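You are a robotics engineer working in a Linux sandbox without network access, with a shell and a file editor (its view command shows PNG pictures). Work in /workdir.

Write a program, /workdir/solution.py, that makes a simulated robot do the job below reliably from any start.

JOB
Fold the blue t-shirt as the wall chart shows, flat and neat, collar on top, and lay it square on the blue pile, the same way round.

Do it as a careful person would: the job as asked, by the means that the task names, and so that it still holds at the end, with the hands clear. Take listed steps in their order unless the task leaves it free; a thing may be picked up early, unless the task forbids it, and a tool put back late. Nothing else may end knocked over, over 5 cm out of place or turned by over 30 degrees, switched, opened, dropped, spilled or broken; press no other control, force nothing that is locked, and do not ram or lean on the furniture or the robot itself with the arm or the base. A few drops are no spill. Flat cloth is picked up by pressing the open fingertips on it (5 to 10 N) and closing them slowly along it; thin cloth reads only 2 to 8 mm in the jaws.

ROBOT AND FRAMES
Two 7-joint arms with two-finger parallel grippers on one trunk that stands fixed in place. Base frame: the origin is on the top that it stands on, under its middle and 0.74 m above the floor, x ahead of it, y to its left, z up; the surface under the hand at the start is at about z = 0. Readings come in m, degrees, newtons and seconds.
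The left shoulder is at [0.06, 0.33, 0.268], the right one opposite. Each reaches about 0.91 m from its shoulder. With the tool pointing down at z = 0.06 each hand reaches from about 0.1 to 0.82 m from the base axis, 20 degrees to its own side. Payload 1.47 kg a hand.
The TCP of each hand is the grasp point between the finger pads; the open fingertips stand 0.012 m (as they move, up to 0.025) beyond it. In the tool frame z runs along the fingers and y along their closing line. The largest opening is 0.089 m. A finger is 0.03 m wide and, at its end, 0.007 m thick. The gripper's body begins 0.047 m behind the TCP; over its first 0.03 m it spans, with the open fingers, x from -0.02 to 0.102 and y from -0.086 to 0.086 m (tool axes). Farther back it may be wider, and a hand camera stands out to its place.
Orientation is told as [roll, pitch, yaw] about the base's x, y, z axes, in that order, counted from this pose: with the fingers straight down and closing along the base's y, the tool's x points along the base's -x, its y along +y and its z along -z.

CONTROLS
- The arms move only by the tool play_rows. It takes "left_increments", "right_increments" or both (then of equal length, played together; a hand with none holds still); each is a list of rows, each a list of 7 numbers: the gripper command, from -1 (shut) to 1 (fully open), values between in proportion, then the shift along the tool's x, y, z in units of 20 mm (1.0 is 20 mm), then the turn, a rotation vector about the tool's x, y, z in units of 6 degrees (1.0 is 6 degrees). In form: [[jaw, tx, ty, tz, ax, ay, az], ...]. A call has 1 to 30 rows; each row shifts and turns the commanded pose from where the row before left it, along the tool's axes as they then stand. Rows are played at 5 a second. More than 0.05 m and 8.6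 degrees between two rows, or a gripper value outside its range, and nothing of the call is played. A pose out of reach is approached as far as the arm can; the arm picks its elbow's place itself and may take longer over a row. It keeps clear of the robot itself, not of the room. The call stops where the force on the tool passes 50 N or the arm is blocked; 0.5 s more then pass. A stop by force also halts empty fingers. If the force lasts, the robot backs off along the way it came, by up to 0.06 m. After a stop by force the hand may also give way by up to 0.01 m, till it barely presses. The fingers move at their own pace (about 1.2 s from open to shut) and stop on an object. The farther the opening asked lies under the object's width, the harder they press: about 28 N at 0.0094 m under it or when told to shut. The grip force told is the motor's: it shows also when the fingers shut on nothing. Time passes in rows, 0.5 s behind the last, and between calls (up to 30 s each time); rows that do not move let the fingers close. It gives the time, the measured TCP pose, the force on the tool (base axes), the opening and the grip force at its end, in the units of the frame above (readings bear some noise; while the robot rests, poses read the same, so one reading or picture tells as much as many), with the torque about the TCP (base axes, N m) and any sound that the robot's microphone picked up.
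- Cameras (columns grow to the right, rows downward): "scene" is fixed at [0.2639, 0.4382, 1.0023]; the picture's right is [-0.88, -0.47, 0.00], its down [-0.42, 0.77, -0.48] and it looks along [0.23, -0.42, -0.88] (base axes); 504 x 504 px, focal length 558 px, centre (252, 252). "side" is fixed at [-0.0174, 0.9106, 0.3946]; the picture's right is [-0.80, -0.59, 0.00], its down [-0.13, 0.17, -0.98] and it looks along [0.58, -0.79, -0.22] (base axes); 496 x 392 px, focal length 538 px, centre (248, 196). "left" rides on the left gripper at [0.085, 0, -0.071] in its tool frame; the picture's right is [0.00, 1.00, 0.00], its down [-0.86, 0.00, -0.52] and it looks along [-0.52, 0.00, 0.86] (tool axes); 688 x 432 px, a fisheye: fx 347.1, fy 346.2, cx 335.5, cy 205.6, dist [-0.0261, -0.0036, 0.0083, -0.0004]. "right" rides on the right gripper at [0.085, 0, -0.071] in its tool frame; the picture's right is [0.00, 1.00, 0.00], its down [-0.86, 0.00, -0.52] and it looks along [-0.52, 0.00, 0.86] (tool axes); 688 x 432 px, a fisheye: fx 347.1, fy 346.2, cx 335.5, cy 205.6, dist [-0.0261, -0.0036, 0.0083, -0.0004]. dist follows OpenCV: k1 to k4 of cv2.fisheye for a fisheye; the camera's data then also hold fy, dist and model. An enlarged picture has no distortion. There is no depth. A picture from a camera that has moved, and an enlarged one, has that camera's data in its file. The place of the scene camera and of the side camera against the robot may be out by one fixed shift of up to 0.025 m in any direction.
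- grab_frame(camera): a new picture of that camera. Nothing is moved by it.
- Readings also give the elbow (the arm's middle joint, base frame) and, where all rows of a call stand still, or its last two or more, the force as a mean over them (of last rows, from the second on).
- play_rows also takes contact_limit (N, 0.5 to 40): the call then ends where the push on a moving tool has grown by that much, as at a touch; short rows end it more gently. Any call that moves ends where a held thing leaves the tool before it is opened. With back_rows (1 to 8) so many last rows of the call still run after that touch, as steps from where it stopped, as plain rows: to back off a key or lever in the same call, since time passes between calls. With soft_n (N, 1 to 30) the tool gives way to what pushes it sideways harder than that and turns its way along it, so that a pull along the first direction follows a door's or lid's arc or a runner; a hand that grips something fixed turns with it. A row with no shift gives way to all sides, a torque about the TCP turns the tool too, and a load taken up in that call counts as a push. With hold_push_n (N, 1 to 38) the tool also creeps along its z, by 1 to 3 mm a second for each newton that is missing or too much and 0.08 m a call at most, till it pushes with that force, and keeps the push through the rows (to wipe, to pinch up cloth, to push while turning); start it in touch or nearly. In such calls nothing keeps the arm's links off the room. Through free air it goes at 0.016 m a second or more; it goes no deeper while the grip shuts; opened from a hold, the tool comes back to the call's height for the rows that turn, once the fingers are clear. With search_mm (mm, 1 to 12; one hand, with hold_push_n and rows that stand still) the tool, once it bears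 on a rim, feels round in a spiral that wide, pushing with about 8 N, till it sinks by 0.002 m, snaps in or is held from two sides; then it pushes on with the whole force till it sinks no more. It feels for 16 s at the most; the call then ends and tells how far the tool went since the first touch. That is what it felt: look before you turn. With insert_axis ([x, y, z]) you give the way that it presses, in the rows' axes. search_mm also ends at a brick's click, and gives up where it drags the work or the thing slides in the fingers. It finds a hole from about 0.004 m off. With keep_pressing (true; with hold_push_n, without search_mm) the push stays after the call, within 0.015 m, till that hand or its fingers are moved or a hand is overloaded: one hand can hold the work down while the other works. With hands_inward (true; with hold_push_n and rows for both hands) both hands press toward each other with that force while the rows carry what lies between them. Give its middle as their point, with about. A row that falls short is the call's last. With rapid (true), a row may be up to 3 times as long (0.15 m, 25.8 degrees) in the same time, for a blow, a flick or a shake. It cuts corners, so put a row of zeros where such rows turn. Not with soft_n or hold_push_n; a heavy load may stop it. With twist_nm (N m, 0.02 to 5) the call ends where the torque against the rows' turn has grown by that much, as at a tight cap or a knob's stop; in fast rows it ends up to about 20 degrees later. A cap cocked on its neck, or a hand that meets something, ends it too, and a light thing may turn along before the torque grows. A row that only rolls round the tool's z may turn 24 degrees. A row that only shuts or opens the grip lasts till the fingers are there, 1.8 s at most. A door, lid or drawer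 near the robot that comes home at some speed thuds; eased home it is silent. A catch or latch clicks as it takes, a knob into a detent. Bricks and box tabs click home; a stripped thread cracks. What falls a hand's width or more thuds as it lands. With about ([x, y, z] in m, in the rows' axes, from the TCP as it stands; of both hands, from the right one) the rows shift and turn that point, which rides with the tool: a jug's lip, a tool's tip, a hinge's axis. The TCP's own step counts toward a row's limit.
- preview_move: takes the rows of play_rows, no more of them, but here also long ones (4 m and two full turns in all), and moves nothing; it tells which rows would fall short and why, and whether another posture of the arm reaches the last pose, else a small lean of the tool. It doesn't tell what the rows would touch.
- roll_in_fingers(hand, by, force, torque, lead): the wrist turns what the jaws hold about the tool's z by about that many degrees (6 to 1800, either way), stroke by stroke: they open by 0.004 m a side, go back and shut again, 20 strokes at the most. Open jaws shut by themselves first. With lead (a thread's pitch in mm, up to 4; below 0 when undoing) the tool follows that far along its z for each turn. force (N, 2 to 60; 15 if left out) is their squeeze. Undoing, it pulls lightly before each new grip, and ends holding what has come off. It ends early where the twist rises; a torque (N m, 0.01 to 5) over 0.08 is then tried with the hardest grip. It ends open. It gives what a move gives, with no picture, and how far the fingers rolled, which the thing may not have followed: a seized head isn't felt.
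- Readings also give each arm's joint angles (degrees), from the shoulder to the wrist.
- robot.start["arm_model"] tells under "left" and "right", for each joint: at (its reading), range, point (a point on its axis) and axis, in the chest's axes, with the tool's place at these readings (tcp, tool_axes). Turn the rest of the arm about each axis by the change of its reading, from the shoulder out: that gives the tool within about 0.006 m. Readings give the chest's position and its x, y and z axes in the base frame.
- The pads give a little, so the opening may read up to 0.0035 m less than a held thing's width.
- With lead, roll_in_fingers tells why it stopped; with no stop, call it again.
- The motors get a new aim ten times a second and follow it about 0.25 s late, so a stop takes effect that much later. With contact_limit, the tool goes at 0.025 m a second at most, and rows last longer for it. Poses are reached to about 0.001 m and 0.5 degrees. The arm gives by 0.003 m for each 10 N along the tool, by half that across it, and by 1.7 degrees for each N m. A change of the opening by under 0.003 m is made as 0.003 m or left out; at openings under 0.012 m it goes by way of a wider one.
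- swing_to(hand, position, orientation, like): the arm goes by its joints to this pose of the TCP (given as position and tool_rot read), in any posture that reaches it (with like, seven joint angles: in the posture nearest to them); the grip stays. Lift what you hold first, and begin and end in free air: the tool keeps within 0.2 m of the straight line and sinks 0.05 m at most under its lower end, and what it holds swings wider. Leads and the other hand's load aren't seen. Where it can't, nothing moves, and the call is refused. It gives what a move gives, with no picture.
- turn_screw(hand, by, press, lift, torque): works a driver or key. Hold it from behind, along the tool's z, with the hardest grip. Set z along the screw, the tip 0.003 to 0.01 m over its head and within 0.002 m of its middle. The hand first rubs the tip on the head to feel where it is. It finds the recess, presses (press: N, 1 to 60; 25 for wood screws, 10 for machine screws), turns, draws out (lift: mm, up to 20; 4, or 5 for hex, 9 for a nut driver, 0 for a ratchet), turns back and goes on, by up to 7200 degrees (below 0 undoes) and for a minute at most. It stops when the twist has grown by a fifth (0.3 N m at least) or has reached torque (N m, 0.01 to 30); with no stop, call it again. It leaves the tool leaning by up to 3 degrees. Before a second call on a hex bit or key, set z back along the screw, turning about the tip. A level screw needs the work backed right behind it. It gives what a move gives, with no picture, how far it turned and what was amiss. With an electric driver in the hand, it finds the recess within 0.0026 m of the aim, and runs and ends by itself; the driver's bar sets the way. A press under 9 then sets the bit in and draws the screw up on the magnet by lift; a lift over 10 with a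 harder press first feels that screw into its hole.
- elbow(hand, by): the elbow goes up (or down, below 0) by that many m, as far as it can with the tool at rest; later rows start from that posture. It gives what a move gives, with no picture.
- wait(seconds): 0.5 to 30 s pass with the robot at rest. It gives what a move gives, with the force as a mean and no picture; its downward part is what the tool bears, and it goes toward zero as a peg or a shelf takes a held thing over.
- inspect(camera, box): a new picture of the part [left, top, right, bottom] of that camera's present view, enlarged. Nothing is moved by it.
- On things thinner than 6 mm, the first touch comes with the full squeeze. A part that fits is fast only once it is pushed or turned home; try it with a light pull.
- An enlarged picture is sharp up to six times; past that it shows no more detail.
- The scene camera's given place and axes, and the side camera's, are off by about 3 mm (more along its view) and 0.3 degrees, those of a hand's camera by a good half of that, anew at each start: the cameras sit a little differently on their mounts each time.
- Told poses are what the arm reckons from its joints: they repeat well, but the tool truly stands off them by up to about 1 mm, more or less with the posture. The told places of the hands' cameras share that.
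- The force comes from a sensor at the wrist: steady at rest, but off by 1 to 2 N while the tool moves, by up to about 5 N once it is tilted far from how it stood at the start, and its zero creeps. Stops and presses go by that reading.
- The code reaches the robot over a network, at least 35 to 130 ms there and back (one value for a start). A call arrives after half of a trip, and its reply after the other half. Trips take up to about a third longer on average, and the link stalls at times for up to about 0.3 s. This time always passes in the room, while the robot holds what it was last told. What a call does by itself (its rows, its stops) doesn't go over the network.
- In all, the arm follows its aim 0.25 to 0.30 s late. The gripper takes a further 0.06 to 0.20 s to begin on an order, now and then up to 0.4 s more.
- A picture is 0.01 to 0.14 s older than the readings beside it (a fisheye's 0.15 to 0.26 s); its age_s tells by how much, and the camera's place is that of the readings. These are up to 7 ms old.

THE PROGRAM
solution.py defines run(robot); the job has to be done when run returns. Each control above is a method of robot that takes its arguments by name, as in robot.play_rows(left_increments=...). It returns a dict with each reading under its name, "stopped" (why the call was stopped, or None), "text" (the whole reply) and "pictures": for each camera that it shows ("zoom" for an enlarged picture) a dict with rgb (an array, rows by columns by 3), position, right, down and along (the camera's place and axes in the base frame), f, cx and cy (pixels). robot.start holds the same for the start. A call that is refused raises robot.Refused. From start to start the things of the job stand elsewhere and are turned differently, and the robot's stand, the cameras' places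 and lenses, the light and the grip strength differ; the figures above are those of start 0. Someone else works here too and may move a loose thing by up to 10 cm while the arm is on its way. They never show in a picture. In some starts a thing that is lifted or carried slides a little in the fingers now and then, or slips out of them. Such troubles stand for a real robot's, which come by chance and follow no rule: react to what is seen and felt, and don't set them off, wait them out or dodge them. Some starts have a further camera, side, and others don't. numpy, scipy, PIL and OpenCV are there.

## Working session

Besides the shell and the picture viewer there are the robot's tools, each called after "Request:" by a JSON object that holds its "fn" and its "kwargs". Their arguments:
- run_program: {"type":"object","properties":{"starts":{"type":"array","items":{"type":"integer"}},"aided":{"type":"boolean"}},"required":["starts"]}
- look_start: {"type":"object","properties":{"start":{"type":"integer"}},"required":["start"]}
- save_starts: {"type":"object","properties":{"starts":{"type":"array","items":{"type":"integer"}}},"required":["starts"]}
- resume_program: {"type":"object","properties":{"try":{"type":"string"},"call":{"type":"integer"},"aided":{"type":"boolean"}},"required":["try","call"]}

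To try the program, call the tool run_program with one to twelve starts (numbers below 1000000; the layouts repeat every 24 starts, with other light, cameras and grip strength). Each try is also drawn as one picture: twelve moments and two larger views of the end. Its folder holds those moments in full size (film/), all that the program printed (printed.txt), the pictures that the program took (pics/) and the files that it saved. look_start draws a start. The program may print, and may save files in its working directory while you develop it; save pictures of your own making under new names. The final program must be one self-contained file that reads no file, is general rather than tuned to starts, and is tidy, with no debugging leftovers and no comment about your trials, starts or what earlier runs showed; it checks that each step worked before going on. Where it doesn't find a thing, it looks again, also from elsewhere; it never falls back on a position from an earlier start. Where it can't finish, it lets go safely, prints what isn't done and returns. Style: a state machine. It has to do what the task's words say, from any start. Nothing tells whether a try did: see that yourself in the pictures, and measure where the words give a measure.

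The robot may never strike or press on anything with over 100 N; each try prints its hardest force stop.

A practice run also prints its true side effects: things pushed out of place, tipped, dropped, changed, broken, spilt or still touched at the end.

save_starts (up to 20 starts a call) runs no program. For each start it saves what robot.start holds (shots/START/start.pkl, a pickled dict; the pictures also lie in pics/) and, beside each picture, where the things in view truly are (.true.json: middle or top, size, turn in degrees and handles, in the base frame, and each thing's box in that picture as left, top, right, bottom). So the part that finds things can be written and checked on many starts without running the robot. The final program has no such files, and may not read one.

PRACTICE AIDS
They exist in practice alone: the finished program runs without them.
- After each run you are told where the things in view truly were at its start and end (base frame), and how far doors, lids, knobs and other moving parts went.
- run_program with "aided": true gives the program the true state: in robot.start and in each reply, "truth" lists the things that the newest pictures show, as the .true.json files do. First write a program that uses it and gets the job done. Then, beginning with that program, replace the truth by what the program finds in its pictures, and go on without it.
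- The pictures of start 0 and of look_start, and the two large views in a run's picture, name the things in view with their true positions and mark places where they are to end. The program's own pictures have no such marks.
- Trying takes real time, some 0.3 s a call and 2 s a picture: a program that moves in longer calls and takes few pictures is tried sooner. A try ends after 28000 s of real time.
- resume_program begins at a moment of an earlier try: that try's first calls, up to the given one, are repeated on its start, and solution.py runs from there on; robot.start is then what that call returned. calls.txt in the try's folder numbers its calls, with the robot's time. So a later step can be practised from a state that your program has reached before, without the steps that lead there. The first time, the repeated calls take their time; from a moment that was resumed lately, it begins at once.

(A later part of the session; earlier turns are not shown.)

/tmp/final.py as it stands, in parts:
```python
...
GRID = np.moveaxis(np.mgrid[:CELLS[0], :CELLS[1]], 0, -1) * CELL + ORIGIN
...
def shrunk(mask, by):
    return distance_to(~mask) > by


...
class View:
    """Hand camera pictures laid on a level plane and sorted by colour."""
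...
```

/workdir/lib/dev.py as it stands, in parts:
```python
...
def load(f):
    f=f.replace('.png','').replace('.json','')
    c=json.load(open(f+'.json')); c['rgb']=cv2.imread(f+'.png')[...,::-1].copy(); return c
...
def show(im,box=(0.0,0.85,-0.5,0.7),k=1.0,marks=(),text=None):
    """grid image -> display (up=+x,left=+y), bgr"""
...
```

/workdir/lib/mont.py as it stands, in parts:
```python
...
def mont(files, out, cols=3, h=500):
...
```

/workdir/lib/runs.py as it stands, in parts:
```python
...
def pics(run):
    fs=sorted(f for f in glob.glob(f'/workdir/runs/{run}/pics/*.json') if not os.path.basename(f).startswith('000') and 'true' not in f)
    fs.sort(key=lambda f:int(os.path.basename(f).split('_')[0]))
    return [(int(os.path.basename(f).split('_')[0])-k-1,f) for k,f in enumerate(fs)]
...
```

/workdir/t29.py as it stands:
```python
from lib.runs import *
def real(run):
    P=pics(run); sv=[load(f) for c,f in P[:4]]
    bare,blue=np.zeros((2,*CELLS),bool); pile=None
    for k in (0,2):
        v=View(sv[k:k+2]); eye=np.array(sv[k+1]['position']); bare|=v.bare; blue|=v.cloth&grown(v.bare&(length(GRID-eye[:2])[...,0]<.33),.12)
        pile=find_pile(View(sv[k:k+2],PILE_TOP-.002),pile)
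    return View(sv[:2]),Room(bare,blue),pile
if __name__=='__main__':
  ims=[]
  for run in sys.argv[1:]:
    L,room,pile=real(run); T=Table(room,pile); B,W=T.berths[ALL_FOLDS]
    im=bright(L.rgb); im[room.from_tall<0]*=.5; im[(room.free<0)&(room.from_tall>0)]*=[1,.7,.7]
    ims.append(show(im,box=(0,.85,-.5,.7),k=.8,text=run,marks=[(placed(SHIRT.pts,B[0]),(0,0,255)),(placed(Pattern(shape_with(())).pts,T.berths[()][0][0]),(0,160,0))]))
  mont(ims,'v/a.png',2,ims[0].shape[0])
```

```bash
cd /workdir; head -90 runs/022_start1010/log.txt | sed 's/  */ /g' | cut -c1-330
```

```text
#1 [3s t=2.5] pictures/rest | l [0.27 0.24 0.38] [-198 0 0] F[0.2, -0.2, -0.2] w88.9 | r [ 0.3 -0.24 0.38] [162 0 0] F[-0.4, 0.4, 0.2] w88.9
#2 [8s t=7.6] rest/poise | l [0.27 0.24 0.38] [0 0 0] F[-0.1, 0.3, -0.1] w88.9 | r [ 0.3 -0.24 0.38] [162 0 0] F[-0.4, 0.4, 0.3] w88.9 [20, -45, 2, 124, 1, 101, 22] [31, -40, -6, 122, -4, 98, -136]
#3 [13s t=11.4] rest/poise | l [0.27 0.24 0.38] [0 0 0] F[-0.2, 0.2, 0.2] w88.9 | r [ 0.299 -0.24 0.38 ] [0 0 0] F[0.1, 0.5, 0.1] w88.9 [20, -45, 2, 124, 1, 101, 22] [16, -40, 2, 122, 2, 98, 18]
#4 [15s t=13.3] survey/pictures | l [0.328 0.18 0.432] [ 0 36 0] F[-1.2, 0.0, -0.9] w88.9 | r [ 0.299 -0.24 0.38 ] [0 0 0] F[0.1, 0.6, 0.1] w88.9
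#6 [20s t=15.1] survey/pictures | l [0.269 0.18 0.454] [0 8 0] F[0.1, 0.3, -0.2] w88.9 | r [ 0.3 -0.24 0.38] [0 0 0] F[0.2, 0.6, 0.1] w88.9
#8 [24s t=16.5] pictures/rest | l [0.27 0.24 0.38] [18 0 0] F[-0.1, -0.1, 0.0] w88.9 | r [ 0.299 -0.24 0.38 ] [0 0 0] F[0.2, 0.6, 0.1] w88.9
#9 [26s t=18.5] survey/pictures | l [0.27 0.24 0.38] [18 0 0] F[-0.1, 0.1, 0.2] w88.9 | r [ 0.328 -0.18 0.433] [ 0 36 0] F[-0.3, 0.0, -0.2] w88.9
#11 [31s t=20.3] survey/pictures | l [0.27 0.24 0.38] [18 0 0] F[-0.1, 0.1, 0.0] w88.9 | r [ 0.269 -0.18 0.454] [0 8 0] F[-0.2, 0.4, 0.1] w88.9
#13 [34s t=21.7] pictures/rest | l [0.27 0.24 0.38] [18 0 0] F[-0.1, 0.0, 0.2] w88.9 | r [ 0.299 -0.24 0.38 ] [-21 -1 0] F[0.4, 0.5, 0.0] w88.9
BERTHS () 463 [ 0.54 0.21 220. ] 0.000 | [ 0.74 0.11 180. ] 0.000 | [ 0.12 -0.25 60. ] -0.500 |
BERTHS (0,) 463 [ 0.56 0.15 200. ] -0.000 | [ 0.58 0.17 200. ] -0.007 | [ 0.38 -0.27 130. ] -0.526 |
BERTHS (1, 0) 463 [ 0.5 0.23 210. ] -0.014 | [ 0.5 0.21 210. ] -0.016 | [ 0.4 -0.29 130. ] -0.562 |
BERTHS (-1, 0) 463 [ 0.56 0.15 200. ] -0.000 | [ 0.5 0.13 210. ] -0.009 | [ 0.26 -0.13 110. ] -0.531 |
BERTHS (1, -1, 0) 463 [ 0.5 0.23 210. ] -0.014 | [ 0.46 0.29 220. ] -0.018 | [ 0.26 -0.15 100. ] -0.574 |
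#14 [264s t=53.8] look/pictures | l [0.328 0.18 0.432] [ 0 36 0] F[-0.6, 0.1, -0.8] w88.9 | r [ 0.3 -0.24 0.38] [-21 0 0] F[0.2, 0.4, 0.1] w88.9
#16 [268s t=55.6] look/pictures | l [0.269 0.18 0.453] [0 8 0] F[0.2, 0.2, -0.3] w88.9 | r [ 0.3 -0.24 0.38] [-21 0 0] F[0.2, 0.3, 0.0] w88.9
#18 [271s t=57.0] pictures/rest | l [0.27 0.24 0.38] [18 0 0] F[0.2, 0.2, 0.1] w88.9 | r [ 0.3 -0.24 0.38] [-21 0 0] F[0.2, 0.4, 0.0] w88.9
LOOK 18 pile [ 0.537 -0.124 32.731] area 0.033
JUDGE unknown [] 0.23
STRING left [ 0.222 -0.043] [ 0.32 0.43 -90. ] 0.041
#20 [279s t=60.5] transfer/take | l [ 0.223 -0.044 0.028] [-19 0 0] F[0.3, 0.3, 0.3] w39.5 | r [ 0.3 -0.24 0.38] [-21 0 0] F[0.3, 0.4, 0.0] w88.9 [23, 10, 42, 141, -12, 32, 56] [8, -40, 7, 122, 4, 99, 35]
#21 [291s t=61.6] transfer/take | l [ 0.223 -0.044 0.006] [-19 0 0] F[0.2, 1.1, 4.5] w39.9 | r [ 0.3 -0.24 0.38] [-21 0 0] F[0.1, 0.4, 0.1] w88.9 [26, 14, 39, 142, -19, 28, 61] [8, -40, 7, 122, 4, 99, 35]
#22 [316s t=63.9] transfer/take | l [ 0.229 -0.026 0.006] [-19 0 -1] F[-0.6, -1.2, 5.2] w1.5 | r [ 0.3 -0.24 0.38] [-21 0 0] F[0.1, 0.5, 0.0] w88.9 [23, 11, 40, 145, -16, 26, 57] [8, -40, 7, 122, 4, 99, 35]
#23 [365s t=68.1] transfer/carry | l [ 0.321 -0.102 0.519] [-13 7 -11] F[0.3, 0.2, -1.0] w0.8 | r [ 0.3 -0.24 0.38] [-21 0 0] F[0.2, 0.3, 0.0] w88.9
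#24 [397s t=72.2] transfer/carry stopped in row 18 (left hand): the force on the tool passed its limit at 50 N (the reading | l [0.321 0.299 0.116] [45 1 -2] F[0.1, 0.3, -0.4] w0.0 | r [ 0.3 -0.24 0.38] [-21 0 0] F[0.3, 0.3, 0.3] w88.9
 short 0.1733 [array([ -5., -38., 11., 165., 11., 52., 42.])]
#25 [403s t=75.5] transfer/carry | l [ 0.228 -0.025 0.037] [-19 0 0] F[0.4, 0.3, -0.1] w0.0 | r [ 0.3 -0.24 0.38] [-21 0 0] F[0.2, 0.4, 0.3] w88.9
MISHAP ('left', array([ 0.222, -0.043, 0.005, -19.193, 0. , 0. ]))
#26 [405s t=76.7] recover/let_go | l [ 0.228 -0.025 0.037] [-19 0 0] F[0.3, 0.2, 0.0] w23.9 | r [ 0.3 -0.24 0.38] [-21 0 0] F[0.2, 0.5, 0.2] w88.9
#27 [407s t=78.0] recover/let_go | l [ 0.228 -0.025 0.122] [-19 0 0] F[0.3, 0.2, -0.3] w23.9 | r [ 0.3 -0.24 0.38] [-21 0 0] F[0.3, 0.4, 0.3] w88.9
LOST
#28 [409s t=80.4] pictures/rest | l [0.272 0.24 0.379] [22 0 -1] F[0.4, 0.2, 0.2] w88.9 | r [ 0.3 -0.24 0.38] [-21 0 0] F[0.2, 0.6, 0.4] w88.9
#29 [411s t=82.5] look/pictures | l [0.271 0.065 0.431] [ 0 36 0] F[-0.7, 0.3, -0.4] w88.9 | r [ 0.3 -0.24 0.38] [-21 0 0] F[0.2, 0.4, 0.3] w88.9
#31 [415s t=84.3] look/pictures | l [0.211 0.067 0.453] [0 8 0] F[0.1, 0.0, -0.4] w88.9 | r [ 0.3 -0.24 0.38] [-21 0 0] F[0.3, 0.3, 0.3] w88.9
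#33 [419s t=86.3] pictures/rest | l [0.27 0.24 0.379] [44 0 0] F[0.3, 0.3, -0.1] w88.9 | r [ 0.3 -0.24 0.38] [-21 0 0] F[0.3, 0.4, 0.3] w88.9
#34 [421s t=87.8] rest/poise | l [0.271 0.24 0.38 ] [0 0 0] F[0.4, 0.3, 0.1] w88.9 | r [ 0.3 -0.24 0.38] [-21 0 0] F[0.1, 0.4, 0.4] w88.9 [21, -45, 1, 124, 1, 100, 21] [8, -40, 7, 122, 4, 99, 35]
LOOK 34 pile [ 0.536 -0.126 32.501] area 0.0516
JUDGE unknown [] 0.411
STRING left [0.323 0.318] [ 0.3 0.41 -90. ] 0.041
#36 [425s t=90.8] transfer/take stopped in row 9 (left hand): the force on the tool passed its limit at 50 N (the readings | l [0.318 0.31 0.116] [19 -1 1] F[0.5, 0.3, 0.0] w39.9 | r [ 0.3 -0.24 0.38] [-21 0 0] F[-0.1, 0.3, 0.1] w88.9 [9, -37, -4, 164, -4, 54, 27] [8, -40, 7, 122, 4, 99, 35]
 short 0.0889 [array([ 9., -37., -4., 164., -4., 54., 27.])]
MISHAP ('left', array([ 0.323, 0.318, 0.005, 21.667, 0. , 0. ]))
#37 [426s t=92.0] recover/let_go | l [0.318 0.31 0.116] [19 -1 0] F[0.5, 0.3, 0.2] w23.9 | r [ 0.3 -0.24 0.38] [-21 0 0] F[-0.1, 0.2, 0.1] w88.9
#38 [427s t=93.3] recover/let_go | l [0.318 0.31 0.2 ] [19 -1 0] F[0.4, 0.4, -0.2] w23.9 | r [ 0.3 -0.24 0.38] [-21 0 0] F[-0.2, 0.3, 0.2] w88.9
LOST
#39 [430s t=94.9] pictures/rest | l [0.27 0.24 0.38] [1 0 0] F[0.5, 0.3, -0.2] w88.9 | r [ 0.3 -0.24 0.38] [-21 0 0] F[-0.1, 0.2, 0.1] w88.9
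#40 [432s t=96.8] look/pictures | l [0.332 0.106 0.433] [ 0 36 0] F[-0.6, 0.2, -0.8] w88.9 | r [ 0.3 -0.24 0.38] [-21 0 0] F[-0.1, 0.3, 0.2] w88.9
#42 [435s t=98.6] look/pictures | l [0.274 0.106 0.453] [0 8 0] F[0.2, 0.1, -0.2] w88.9 | r [ 0.3 -0.24 0.38] [-21 0 0] F[-0.1, 0.3, 0.2] w88.9
#44 [439s t=100.2] pictures/rest | l [0.269 0.24 0.38 ] [29 0 0] F[0.2, 0.4, 0.2] w88.9 | r [ 0.3 -0.24 0.38] [-21 0 0] F[-0.1, 0.2, 0.1] w88.9
LOOK 44 pile [ 0.537 -0.125 32.812] area 0.0522
JUDGE unknown [] 0.412
STRING left [0.323 0.318] [ 0.3 0.41 -90. ] 0.027
#46 [443s t=103.1] take/poise | l [0.27 0.24 0.38] [94 0 0] F[0.3, 0.4, 0.0] w88.9 | r [ 0.3 -0.24 0.38] [-21 0 0] F[0.1, 0.2, 0.1] w88.9 [22, -45, 1, 124, 1, 101, 116] [8, -40, 7, 122, 4, 99, 35]
#47 [446s t=105.6] transfer/take | l [0.329 0.299 0.027] [111 0 0] F[0.1, 0.1, 0.0] w39.9 | r [ 0.3 -0.24 0.38] [-21 0 0] F[-0.2, 0.2, 0.1] w88.9 [11, -17, -6, 169, -3, 29, 119] [8, -40, 7, 122, 4, 99, 35]
#48 [452s t=106.7] transfer/take | l [0.33 0.299 0.005] [111 0 0] F[0.3, 0.2, 0.0] w39.9 | r [ 0.3 -0.24 0.38] [-21 0 0] F[-0.1, 0.4, 0.1] w88.9 [12, -11, -6, 169, -2, 22, 119] [8, -40, 7, 122, 4, 99, 35]
#49 [497s t=110.9] transfer/take | l [0.333 0.299 0.002] [111 1 0] F[0.6, -0.3, 6.4] w4.2 | r [ 0.3 -0.24 0.38] [-21 0 0] F[-0.2, 0.2, 0.2] w88.9 [11, -10, -6, 169, -3, 20, 119] [8, -40, 7, 122, 4, 99, 35]
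#50 [555s t=115.4] transfer/carry | l [ 0.301 -0.121 0.518] [ 55 7 -14] F[0.6, 0.6, -0.9] w3.4 | r [ 0.3 -0.24 0.38] [-21 0 0] F[-0.1, 0.3, 0.0] w88.9
#51 [632s t=120.3] transfer/carry stopped in row 21 (left hand): the force on the tool passed its limit at 50 N (the reading | l [0.298 0.397 0.017] [133 -2 -1] F[0.4, 0.7, -0.4] w3.4 | r [ 0.3 -0.24 0.38] [-21 0 0] F[-0.5, 0.2, 0.1] w88.9
 short 0.0153 [array([ -6., -18., -13., 172., -8., 29., 122.])]
#52 [659s t=122.0] transfer/carry | l [0.33 0.299 0.036] [110 0 0] F[0.4, 0.7, -0.3] w3.4 | r [ 0.3 -0.24 0.38] [-21 0 0] F[-0.6, 0.2, 0.3] w88.9
MISHAP ('left', array([ 0.33 , 0.299, 0.005, 110.475, 0. , 0. ]))
#53 [680s t=123.2] recover/let_go | l [0.33 0.299 0.036] [111 0 0] F[0.4, 0.8, -0.1] w23.6 | r [ 0.3 -0.24 0.38] [-21 0 0] F[-0.5, 0.2, 0.3] w88.9
#54 [698s t=124.5] recover/let_go | l [0.331 0.299 0.12 ] [111 0 0] F[0.7, 0.5, -0.2] w23.6 | r [ 0.3 -0.24 0.38] [-21 0 0] F[-0.4, 0.2, 0.2] w88.9
#55 [705s t=126.5] pictures/rest | l [0.271 0.239 0.38 ] [94 0 0] F[0.2, 0.5, -0.5] w88.9 | r [ 0.3 -0.24 0.38] [-21 0 0] F[-0.5, 0.1, 0.3] w88.9
#56 [709s t=129.2] rest/poise | l [0.27 0.24 0.38] [0 0 0] F[0.4, 0.5, -0.2] w88.9 | r [ 0.3 -0.24 0.38] [-21 0 0] F[-0.6, 0.2, 0.2] w88.9 [20, -45, 2, 124, 1, 101, 22] [8, -40, 7, 122, 4, 99, 35]
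#57 [712s t=131.2] look/pictures | l [0.332 0.104 0.433] [ 0 36 0] F[-0.4, 0.2, -0.9] w88.9 | r [ 0.3 -0.24 0.38] [-21 0 0] F[-0.6, 0.2, 0.2] w88.9
#59 [716s t=133.0] look/pictures | l [0.273 0.105 0.454] [0 8 0] F[0.0, 0.5, -0.2] w88.9 | r [ 0.3 -0.24 0.38] [-21 0 0] F[-0.5, 0.2, 0.2] w88.9
#61 [720s t=134.6] pictures/rest | l [0.269 0.24 0.379] [29 0 0] F[0.7, 0.5, -0.3] w88.9 | r [ 0.3 -0.24 0.38] [-21 0 0] F[-0.6, 0.2, 0.1] w88.9
LOOK 61 pile [ 0.538 -0.126 32.273] area 0.0471
JUDGE unknown [] 0.361
STRING left [0.34 0.359] [ 0.28 0.45 -80. ] 0.041
#63 [724s t=137.5] take/poise | l [0.27 0.24 0.38] [-43 0 0] F[0.6, 0.2, -0.3] w88.9 | r [ 0.3 -0.24 0.38] [-21 0 0] F[-0.4, 0.3, 0.2] w88.9 [21, -45, 1, 124, 1, 101, -21] [8, -40, 7, 122, 4, 99, 35]
#64 [728s t=139.9] transfer/take stopped in row 9 (left hand): the force on the tool passed its limit at 50 N (the readings | l [0.338 0.354 0.084] [-17 2 1] F[-0.5, -0.8, 0.6] w40.3 | r [ 0.3 -0.24 0.38] [-21 0 0] F[-0.1, 0.3, 0.2] w88.9 [5, -30, -11, 166, -10, 42, -14] [8, -40, 7, 122, 4, 99, 35]
 short 0.0576 [array([ 5., -30., -11., 166., -10., 42., -14.])]
MISHAP ('left', array([ 0.34 , 0.359, 0.005, -14.046, 0. , 0. ]))
#65 [729s t=141.2] recover/let_go | l [0.338 0.354 0.085] [-17 2 1] F[0.4, 0.6, -0.3] w24.3 | r [ 0.3 -0.24 0.38] [-21 0 0] F[-0.2, 0.2, 0.2] w88.9
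#66 [731s t=142.5] recover/let_go | l [0.337 0.353 0.17 ] [-17 2 1] F[0.5, 0.5, -0.2] w24.3 | r [ 0.3 -0.24 0.38] [-21 0 0] F[-0.1, 0.1, 0.2] w88.9
LOST
#67 [734s t=144.3] pictures/rest | l [0.271 0.24 0.38 ] [-44 0 0] F[0.4, 0.5, -0.2] w88.5 | r [ 0.3 -0.24 0.38] [-21 0 0] F[-0.2, 0.3, 0.2] w88.9
#68 [736s t=146.1] rest/poise | l [0.27 0.24 0.38] [0 0 0] F[0.5, 0.5, -0.2] w88.5 | r [ 0.3 -0.24 0.38] [-21 0 0] F[-0.1, 0.3, 0.3] w88.9 [20, -45, 1, 124, 1, 101, 22] [8, -40, 7, 122, 4, 99, 35]
#69 [739s t=147.9] look/pictures | l [0.289 0.174 0.432] [ 0 36 0] F[-0.5, 0.5, -0.8] w88.5 | r [ 0.3 -0.24 0.38] [-21 0 0] F[-0.1, 0.2, 0.2] w88.9
#71 [743s t=149.7] look/pictures | l [0.231 0.174 0.453] [0 9 0] F[0.2, 0.5, -0.4] w88.5 | r [ 0.3 -0.24 0.38] [-21 0 0] F[-0.1, 0.2, 0.2] w88.9
#73 [747s t=151.3] pictures/rest | l [0.269 0.24 0.379] [27 -1 0] F[0.6, 0.3, 0.0] w88.5 | r [ 0.3 -0.24 0.38] [-21 0 0] F[-0.1, 0.2, 0.2] w88.9
LOOK 73 pile [ 0.536 -0.125 32.56 ] area 0.0474
JUDGE unknown [] 0.359
STRING left [0.341 0.358] [ 0.3 0.41 -90. ] 0.027
#75 [751s t=153.6] take/poise | l [0.27 0.24 0.38] [53 0 0] F[0.6, 0.5, -0.1] w88.5 | r [ 0.3 -0.24 0.38] [-21 0 0] F[-0.3, 0.2, 0.1] w88.9 [19, -45, 2, 124, 1, 101, 74] [8, -40, 7, 122, 4, 99, 35]
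#76 [754s t=155.6] transfer/take stopped in row 7 (left hand): the force on the tool passed its limit at 50 N (the readings | l [0.319 0.313 0.169] [72 -1 0] F[0.4, 0.5, 0.2] w39.5 | r [ 0.3 -0.24 0.38] [-21 0 0] F[-0.2, 0.3, 0.2] w88.9 [9, -42, -5, 158, -4, 65, 78] [8, -40, 7, 122, 4, 99, 35]
 short 0.145 [array([ 9., -42., -5., 158., -4., 65., 78.])]
MISHAP ('left', array([ 0.336, 0.338, 0.005, 77.809, 0. , 0. ]))
```

View /workdir/v/end022.png

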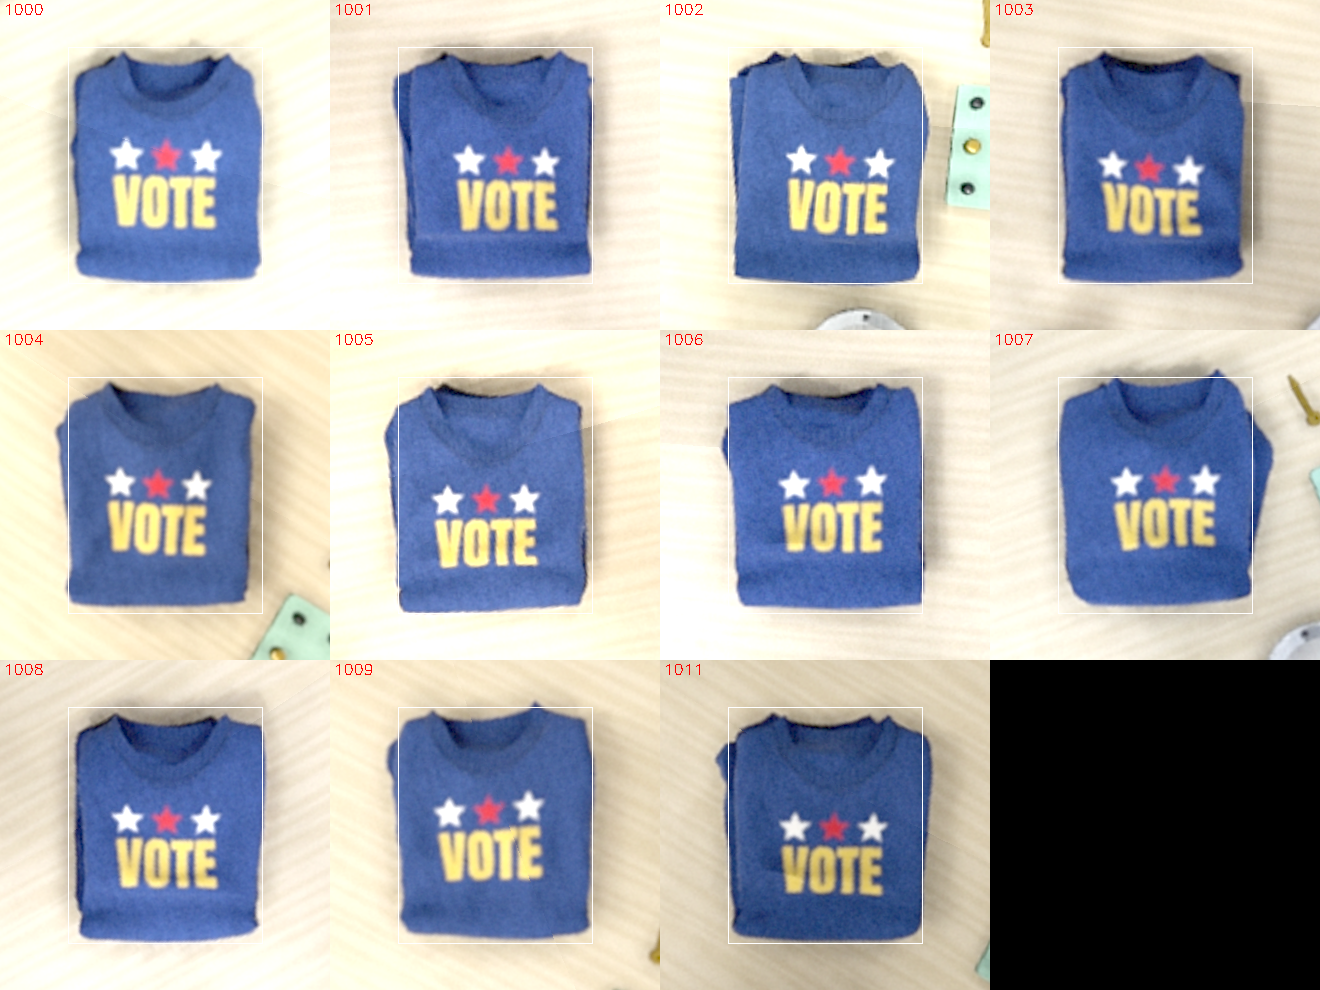

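View /workdir/runs/022_start1010/film.png

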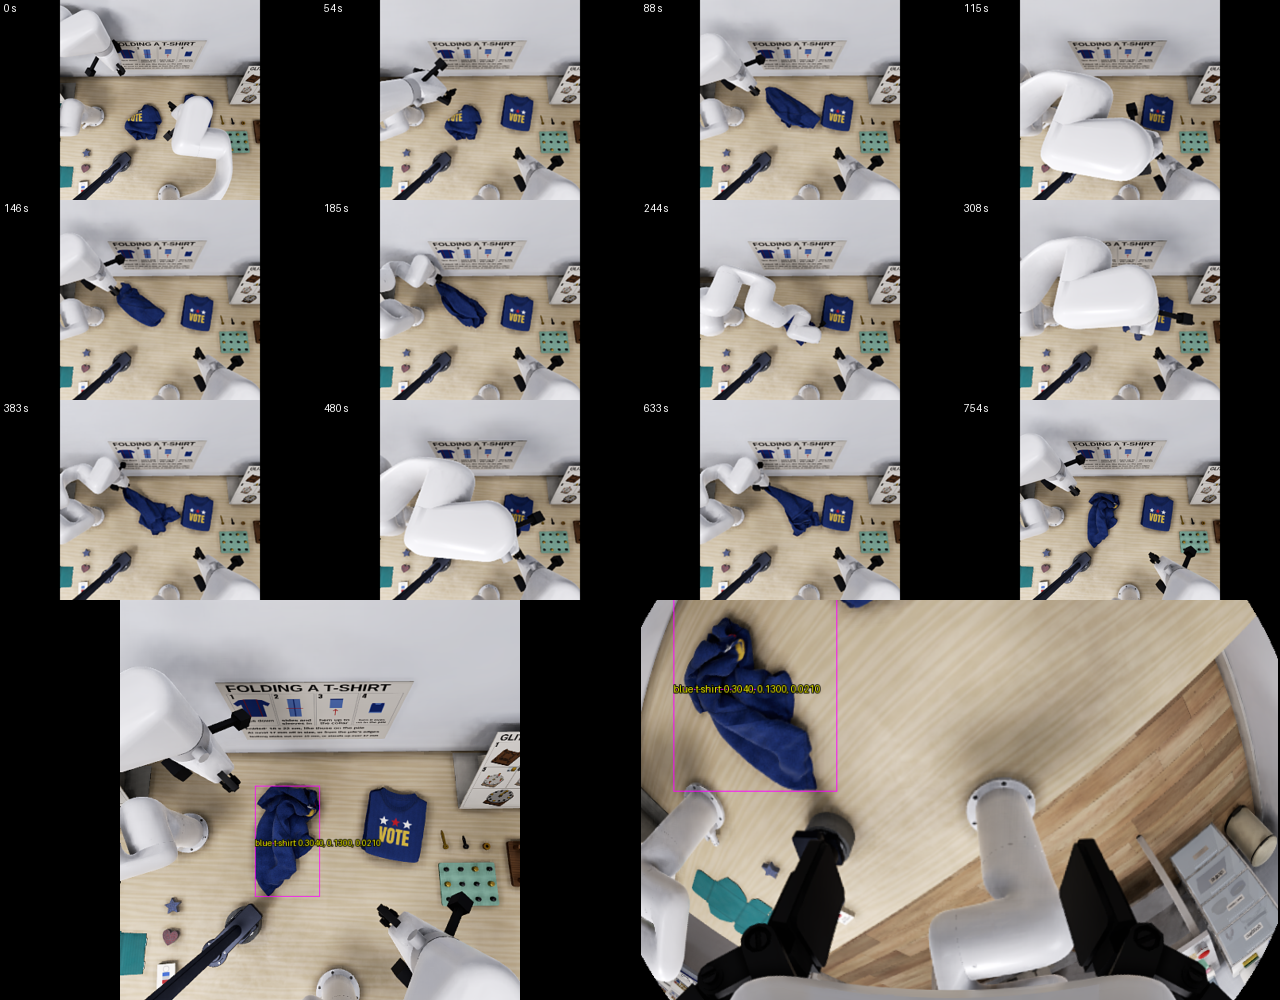

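```bash
cd /workdir; export OMP_NUM_THREADS=1; cat > t45.py <<'EOF'
from t29 import *
ims=[]
for run in sys.argv[1:]:
    P=pics(run); sv=[load(f) for c,f in P[:4]]
    L,room,pile=real(run)
    im=L.rgb.copy(); ims.append(show(im,box=(0,.85,-.5,.74),k=.7,text=run))
    im=L.rgb.copy(); im[~L.bare]*=[1,.3,.3]; ims.append(show(im,box=(0,.85,-.5,.74),k=.7,text='not bare red'))
    im=L.rgb.copy(); im[room.from_tall<0]*=.3; im[(room.from_any<0)&(room.from_tall>0)]*=[1,.5,.5]; ims.append(show(im,box=(0,.85,-.5,.74),k=.7,text='room'))
mont(ims,'v/a.png',3,ims[0].shape[0])
EOF
python3 t45.py 022_start1010 020_start74 022_start1009; ls runs/022_start1010/pics | head -12
```

```text
000_left.json
000_left.png
000_right.json
000_right.png
000_scene.json
000_scene.png
000_side.json
000_side.png
007_left.json
007_left.png
009_left.json
009_left.png
```

View /workdir/v/a.png

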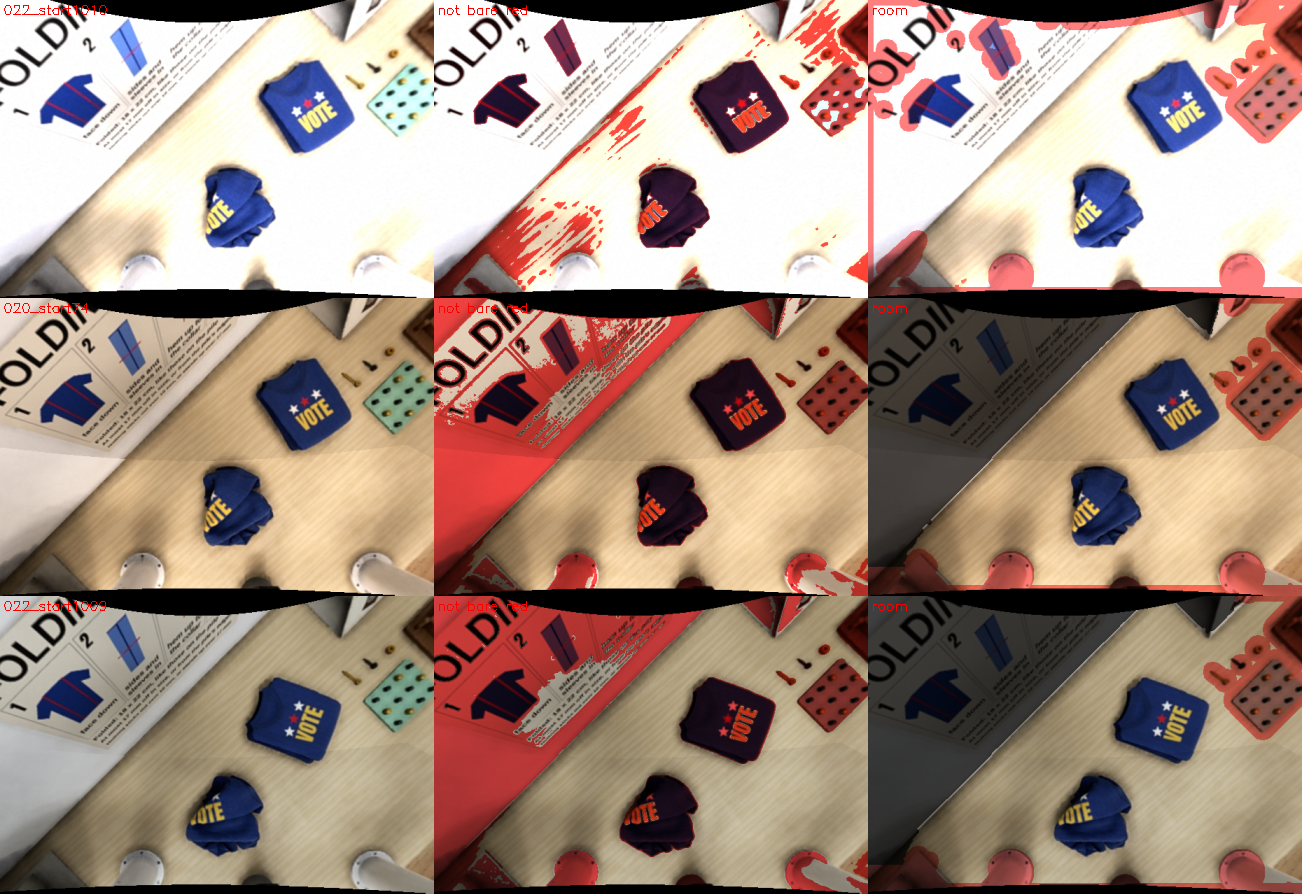

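```bash
cd /workdir; export OMP_NUM_THREADS=1; cat > t46.py <<'EOF'
from lib.runs import *
run=sys.argv[1]; P=pics(run)
ims=[load(f)['rgb'][...,::-1].copy() for c,f in P[:4]]+[cv2.resize(cv2.imread(f'runs/{run}/pics/000_scene.png'),(432,432))]
mont(ims,'v/a.png',2,432)
EOF
python3 t46.py 022_start1010; cat > t47.py <<'EOF'
from lib.runs import *
out=[]
for d in sorted(glob.glob('runs/0*_start*'))+sorted(glob.glob('shots/*')):
    r=[]
    for c in ('left','right','scene'):
        f=f'{d}/pics/000_{c}.png'
        if not os.path.exists(f): break
        im=cv2.imread(f); im=im[:246] if c!='scene' else im
        r.append(((im.min(-1)>=246).mean(),(im.max(-1)>=250).mean()))
    if len(r)==3: out.append((d.split('start')[-1].split('/')[-1],np.array(r)))
D=dict(out); print(len(D))
for k,r in D.items():
    if r[:,1].max()>.15: print(k,r.round(2).tolist())
EOF
python3 t47.py
```

```text
86
97 [[0.0, 0.0], [0.0, 0.0], [0.16, 0.21]]
1010 [[0.66, 0.82], [0.03, 0.24], [0.0, 0.0]]
```

View /workdir/v/a.png

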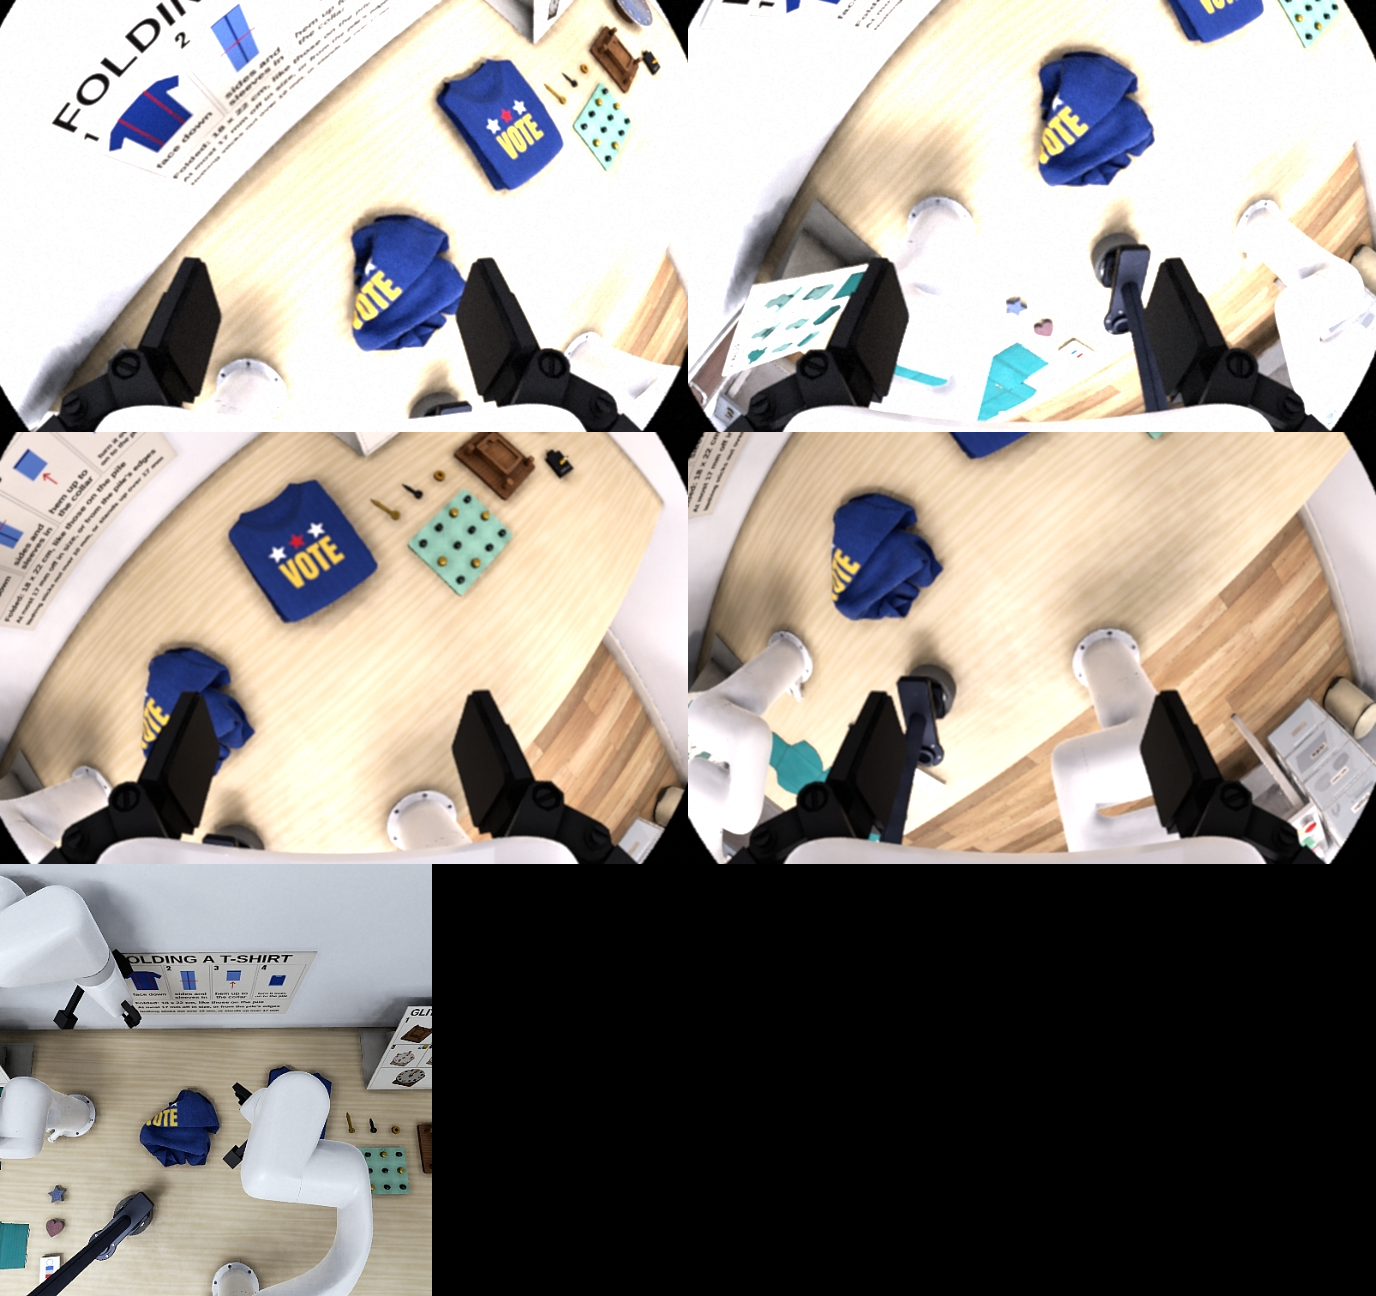

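```bash
cd /workdir; export OMP_NUM_THREADS=1; cat > t48.py <<'EOF'
from lib.runs import *
import pickle
S={}
for d in sorted(glob.glob('runs/0*_start*')):
    run=d[5:]
    if int(run[:3])<18: continue
    P=pics(run)
    if len(P)<4 or [os.path.basename(f).split('_')[1][0] for c,f in P[:4]]!=list('llrr'): continue
    S[run]=[load(f) for c,f in P[:4]]
pickle.dump(S,open('/tmp/surveys.pkl','wb')); print(len(S))
for run,sv in S.items():
    r=[]
    for k in (0,2):
        v=View(sv[k:k+2]); m=v.bare&(GRID[...,0]<.5)&(np.abs(GRID[...,1])<.25); c=shrunk(v.cloth&~v.ink,.006)&(GRID[...,0]<.6)&(np.abs(GRID[...,1])<.3)
        r.append(f"{np.median(v.rgb[m],0).round().astype(int)} cloth {np.median(v.rgb[c],0).round().astype(int)} clip {(v.rgb[v.seen].min(-1)>245).mean():.2f}")
    print(run[4:],*r,sep=' | ')
EOF
python3 t48.py
```

```text
49
start48 | [137 125 102] cloth [10 22 58] clip 0.00 | [162 141 110] cloth [15 27 66] clip 0.00
start49 | [175 160 133] cloth [20 34 79] clip 0.00 | [152 132 104] cloth [16 27 64] clip 0.00
start50 | [165 148 117] cloth [16 27 63] clip 0.00 | [168 150 118] cloth [16 28 66] clip 0.00
start51 | [181 175 157] cloth [ 22  41 100] clip 0.00 | [215 198 174] cloth [ 27  45 106] clip 0.01
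start52 | [134 117  93] cloth [11 22 56] clip 0.00 | [141 128 106] cloth [11 24 64] clip 0.00
start53 | [171 154 123] cloth [17 29 65] clip 0.00 | [216 187 146] cloth [25 38 82] clip 0.00
start54 | [140 126 102] cloth [14 26 64] clip 0.00 | [154 147 125] cloth [15 30 74] clip 0.00
start55 | [178 160 136] cloth [21 34 80] clip 0.00 | [179 165 142] cloth [22 37 88] clip 0.00
start56 | [170 156 117] cloth [20 35 76] clip 0.00 | [177 151 111] cloth [21 33 69] clip 0.00
start57 | [164 152 132] cloth [16 30 76] clip 0.00 | [154 147 132] cloth [14 28 75] clip 0.00
start60 | [148 129  99] cloth [14 24 56] clip 0.00 | [161 143 113] cloth [15 27 64] clip 0.00
start62 | [166 146 114] cloth [16 26 61] clip 0.00 | [164 153 129] cloth [13 25 63] clip 0.00
start29 | [166 144 113] cloth [17 28 66] clip 0.00 | [172 147 111] cloth [17 27 61] clip 0.00
start72 | [162 141 113] cloth [18 28 65] clip 0.00 | [185 166 132] cloth [24 36 80] clip 0.00
start73 | [193 178 137] cloth [24 38 78] clip 0.00 | [209 191 152] cloth [25 39 83] clip 0.00
start74 | [230 197 152] cloth [27 39 81] clip 0.00 | [205 181 142] cloth [21 34 75] clip 0.00
start75 | [180 171 147] cloth [21 36 84] clip 0.00 | [208 193 165] cloth [23 37 88] clip 0.00
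start78 | [167 159 129] cloth [20 37 85] clip 0.00 | [170 156 127] cloth [20 34 79] clip 0.00
start80 | [181 161 129] cloth [22 36 82] clip 0.00 | [179 160 127] cloth [22 36 81] clip 0.00
start81 | [163 150 125] cloth [13 26 64] clip 0.00 | [163 151 128] cloth [13 26 68] clip 0.00
start83 | [186 165 132] cloth [22 32 71] clip 0.00 | [188 187 161] cloth [19 35 85] clip 0.00
start85 | [170 165 148] cloth [16 32 82] clip 0.00 | [172 155 135] cloth [14 27 72] clip 0.00
start88 | [206 192 160] cloth [26 43 93] clip 0.00 | [186 176 141] cloth [23 39 84] clip 0.00
start91 | [163 148 117] cloth [17 30 70] clip 0.00 | [162 146 119] cloth [15 27 67] clip 0.00
start94 | [191 172 133] cloth [20 34 75] clip 0.00 | [169 157 123] cloth [15 29 68] clip 0.00
start100 | [177 156 125] cloth [21 34 79] clip 0.00 | [166 149 122] cloth [17 30 75] clip 0.00
start104 | [158 150 120] cloth [15 31 75] clip 0.00 | [153 142 114] cloth [16 32 77] clip 0.00
start106 | [185 171 146] cloth [24 40 93] clip 0.00 | [187 170 143] cloth [23 38 88] clip 0.00
start107 | [141 125  95] cloth [ 9 19 48] clip 0.00 | [149 138 107] cloth [ 9 21 54] clip 0.00
start111 | [177 160 127] cloth [22 36 78] clip 0.00 | [181 163 129] cloth [21 35 76] clip 0.00
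start112 | [146 130 107] cloth [17 28 66] clip 0.00 | [182 161 131] cloth [20 32 74] clip 0.00
start113 | [180 167 137] cloth [17 32 76] clip 0.00 | [161 151 126] cloth [15 31 75] clip 0.00
start116 | [179 184 159] cloth [18 37 90] clip 0.00 | [188 172 142] cloth [21 36 85] clip 0.00
start117 | [187 175 149] cloth [27 44 99] clip 0.00 | [167 151 128] cloth [20 33 79] clip 0.00
start121 | [167 160 139] cloth [17 32 79] clip 0.00 | [177 168 143] cloth [19 35 85] clip 0.00
start136 | [148 138 113] cloth [15 28 67] clip 0.00 | [144 130 104] cloth [11 22 56] clip 0.00
start97 | [191 182 154] cloth [24 41 91] clip 0.00 | [175 165 135] cloth [18 32 72] clip 0.00
start1000 | [184 170 142] cloth [25 41 92] clip 0.00 | [185 178 152] cloth [23 41 95] clip 0.00
start1001 | [217 187 154] cloth [25 37 83] clip 0.00 | [158 147 129] cloth [19 33 81] clip 0.00
start1002 | [186 165 130] cloth [19 31 65] clip 0.00 | [205 192 156] cloth [18 33 75] clip 0.00
start1003 | [156 143 119] cloth [15 28 71] clip 0.00 | [153 141 118] cloth [12 25 64] clip 0.00
start1004 | [189 169 130] cloth [22 35 75] clip 0.00 | [168 149 112] cloth [19 31 67] clip 0.00
start1005 | [178 157 124] cloth [23 37 81] clip 0.00 | [201 179 143] cloth [25 40 88] clip 0.00
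start1006 | [168 157 138] cloth [16 30 78] clip 0.00 | [183 170 149] cloth [18 34 86] clip 0.00
start1007 | [176 167 146] cloth [19 34 84] clip 0.00 | [159 150 131] cloth [14 28 73] clip 0.00
start1008 | [199 177 144] cloth [22 35 79] clip 0.00 | [163 152 134] cloth [17 31 78] clip 0.00
start1009 | [179 166 135] cloth [21 36 80] clip 0.00 | [179 162 130] cloth [18 31 71] clip 0.00
start1010 | [254 254 254] cloth [ 50  74 164] clip 0.51 | [247 221 188] cloth [ 32  48 108] clip 0.01
start1011 | [161 154 129] cloth [15 30 74] clip 0.00 | [134 121  95] cloth [ 8 19 49] clip 0.00
```

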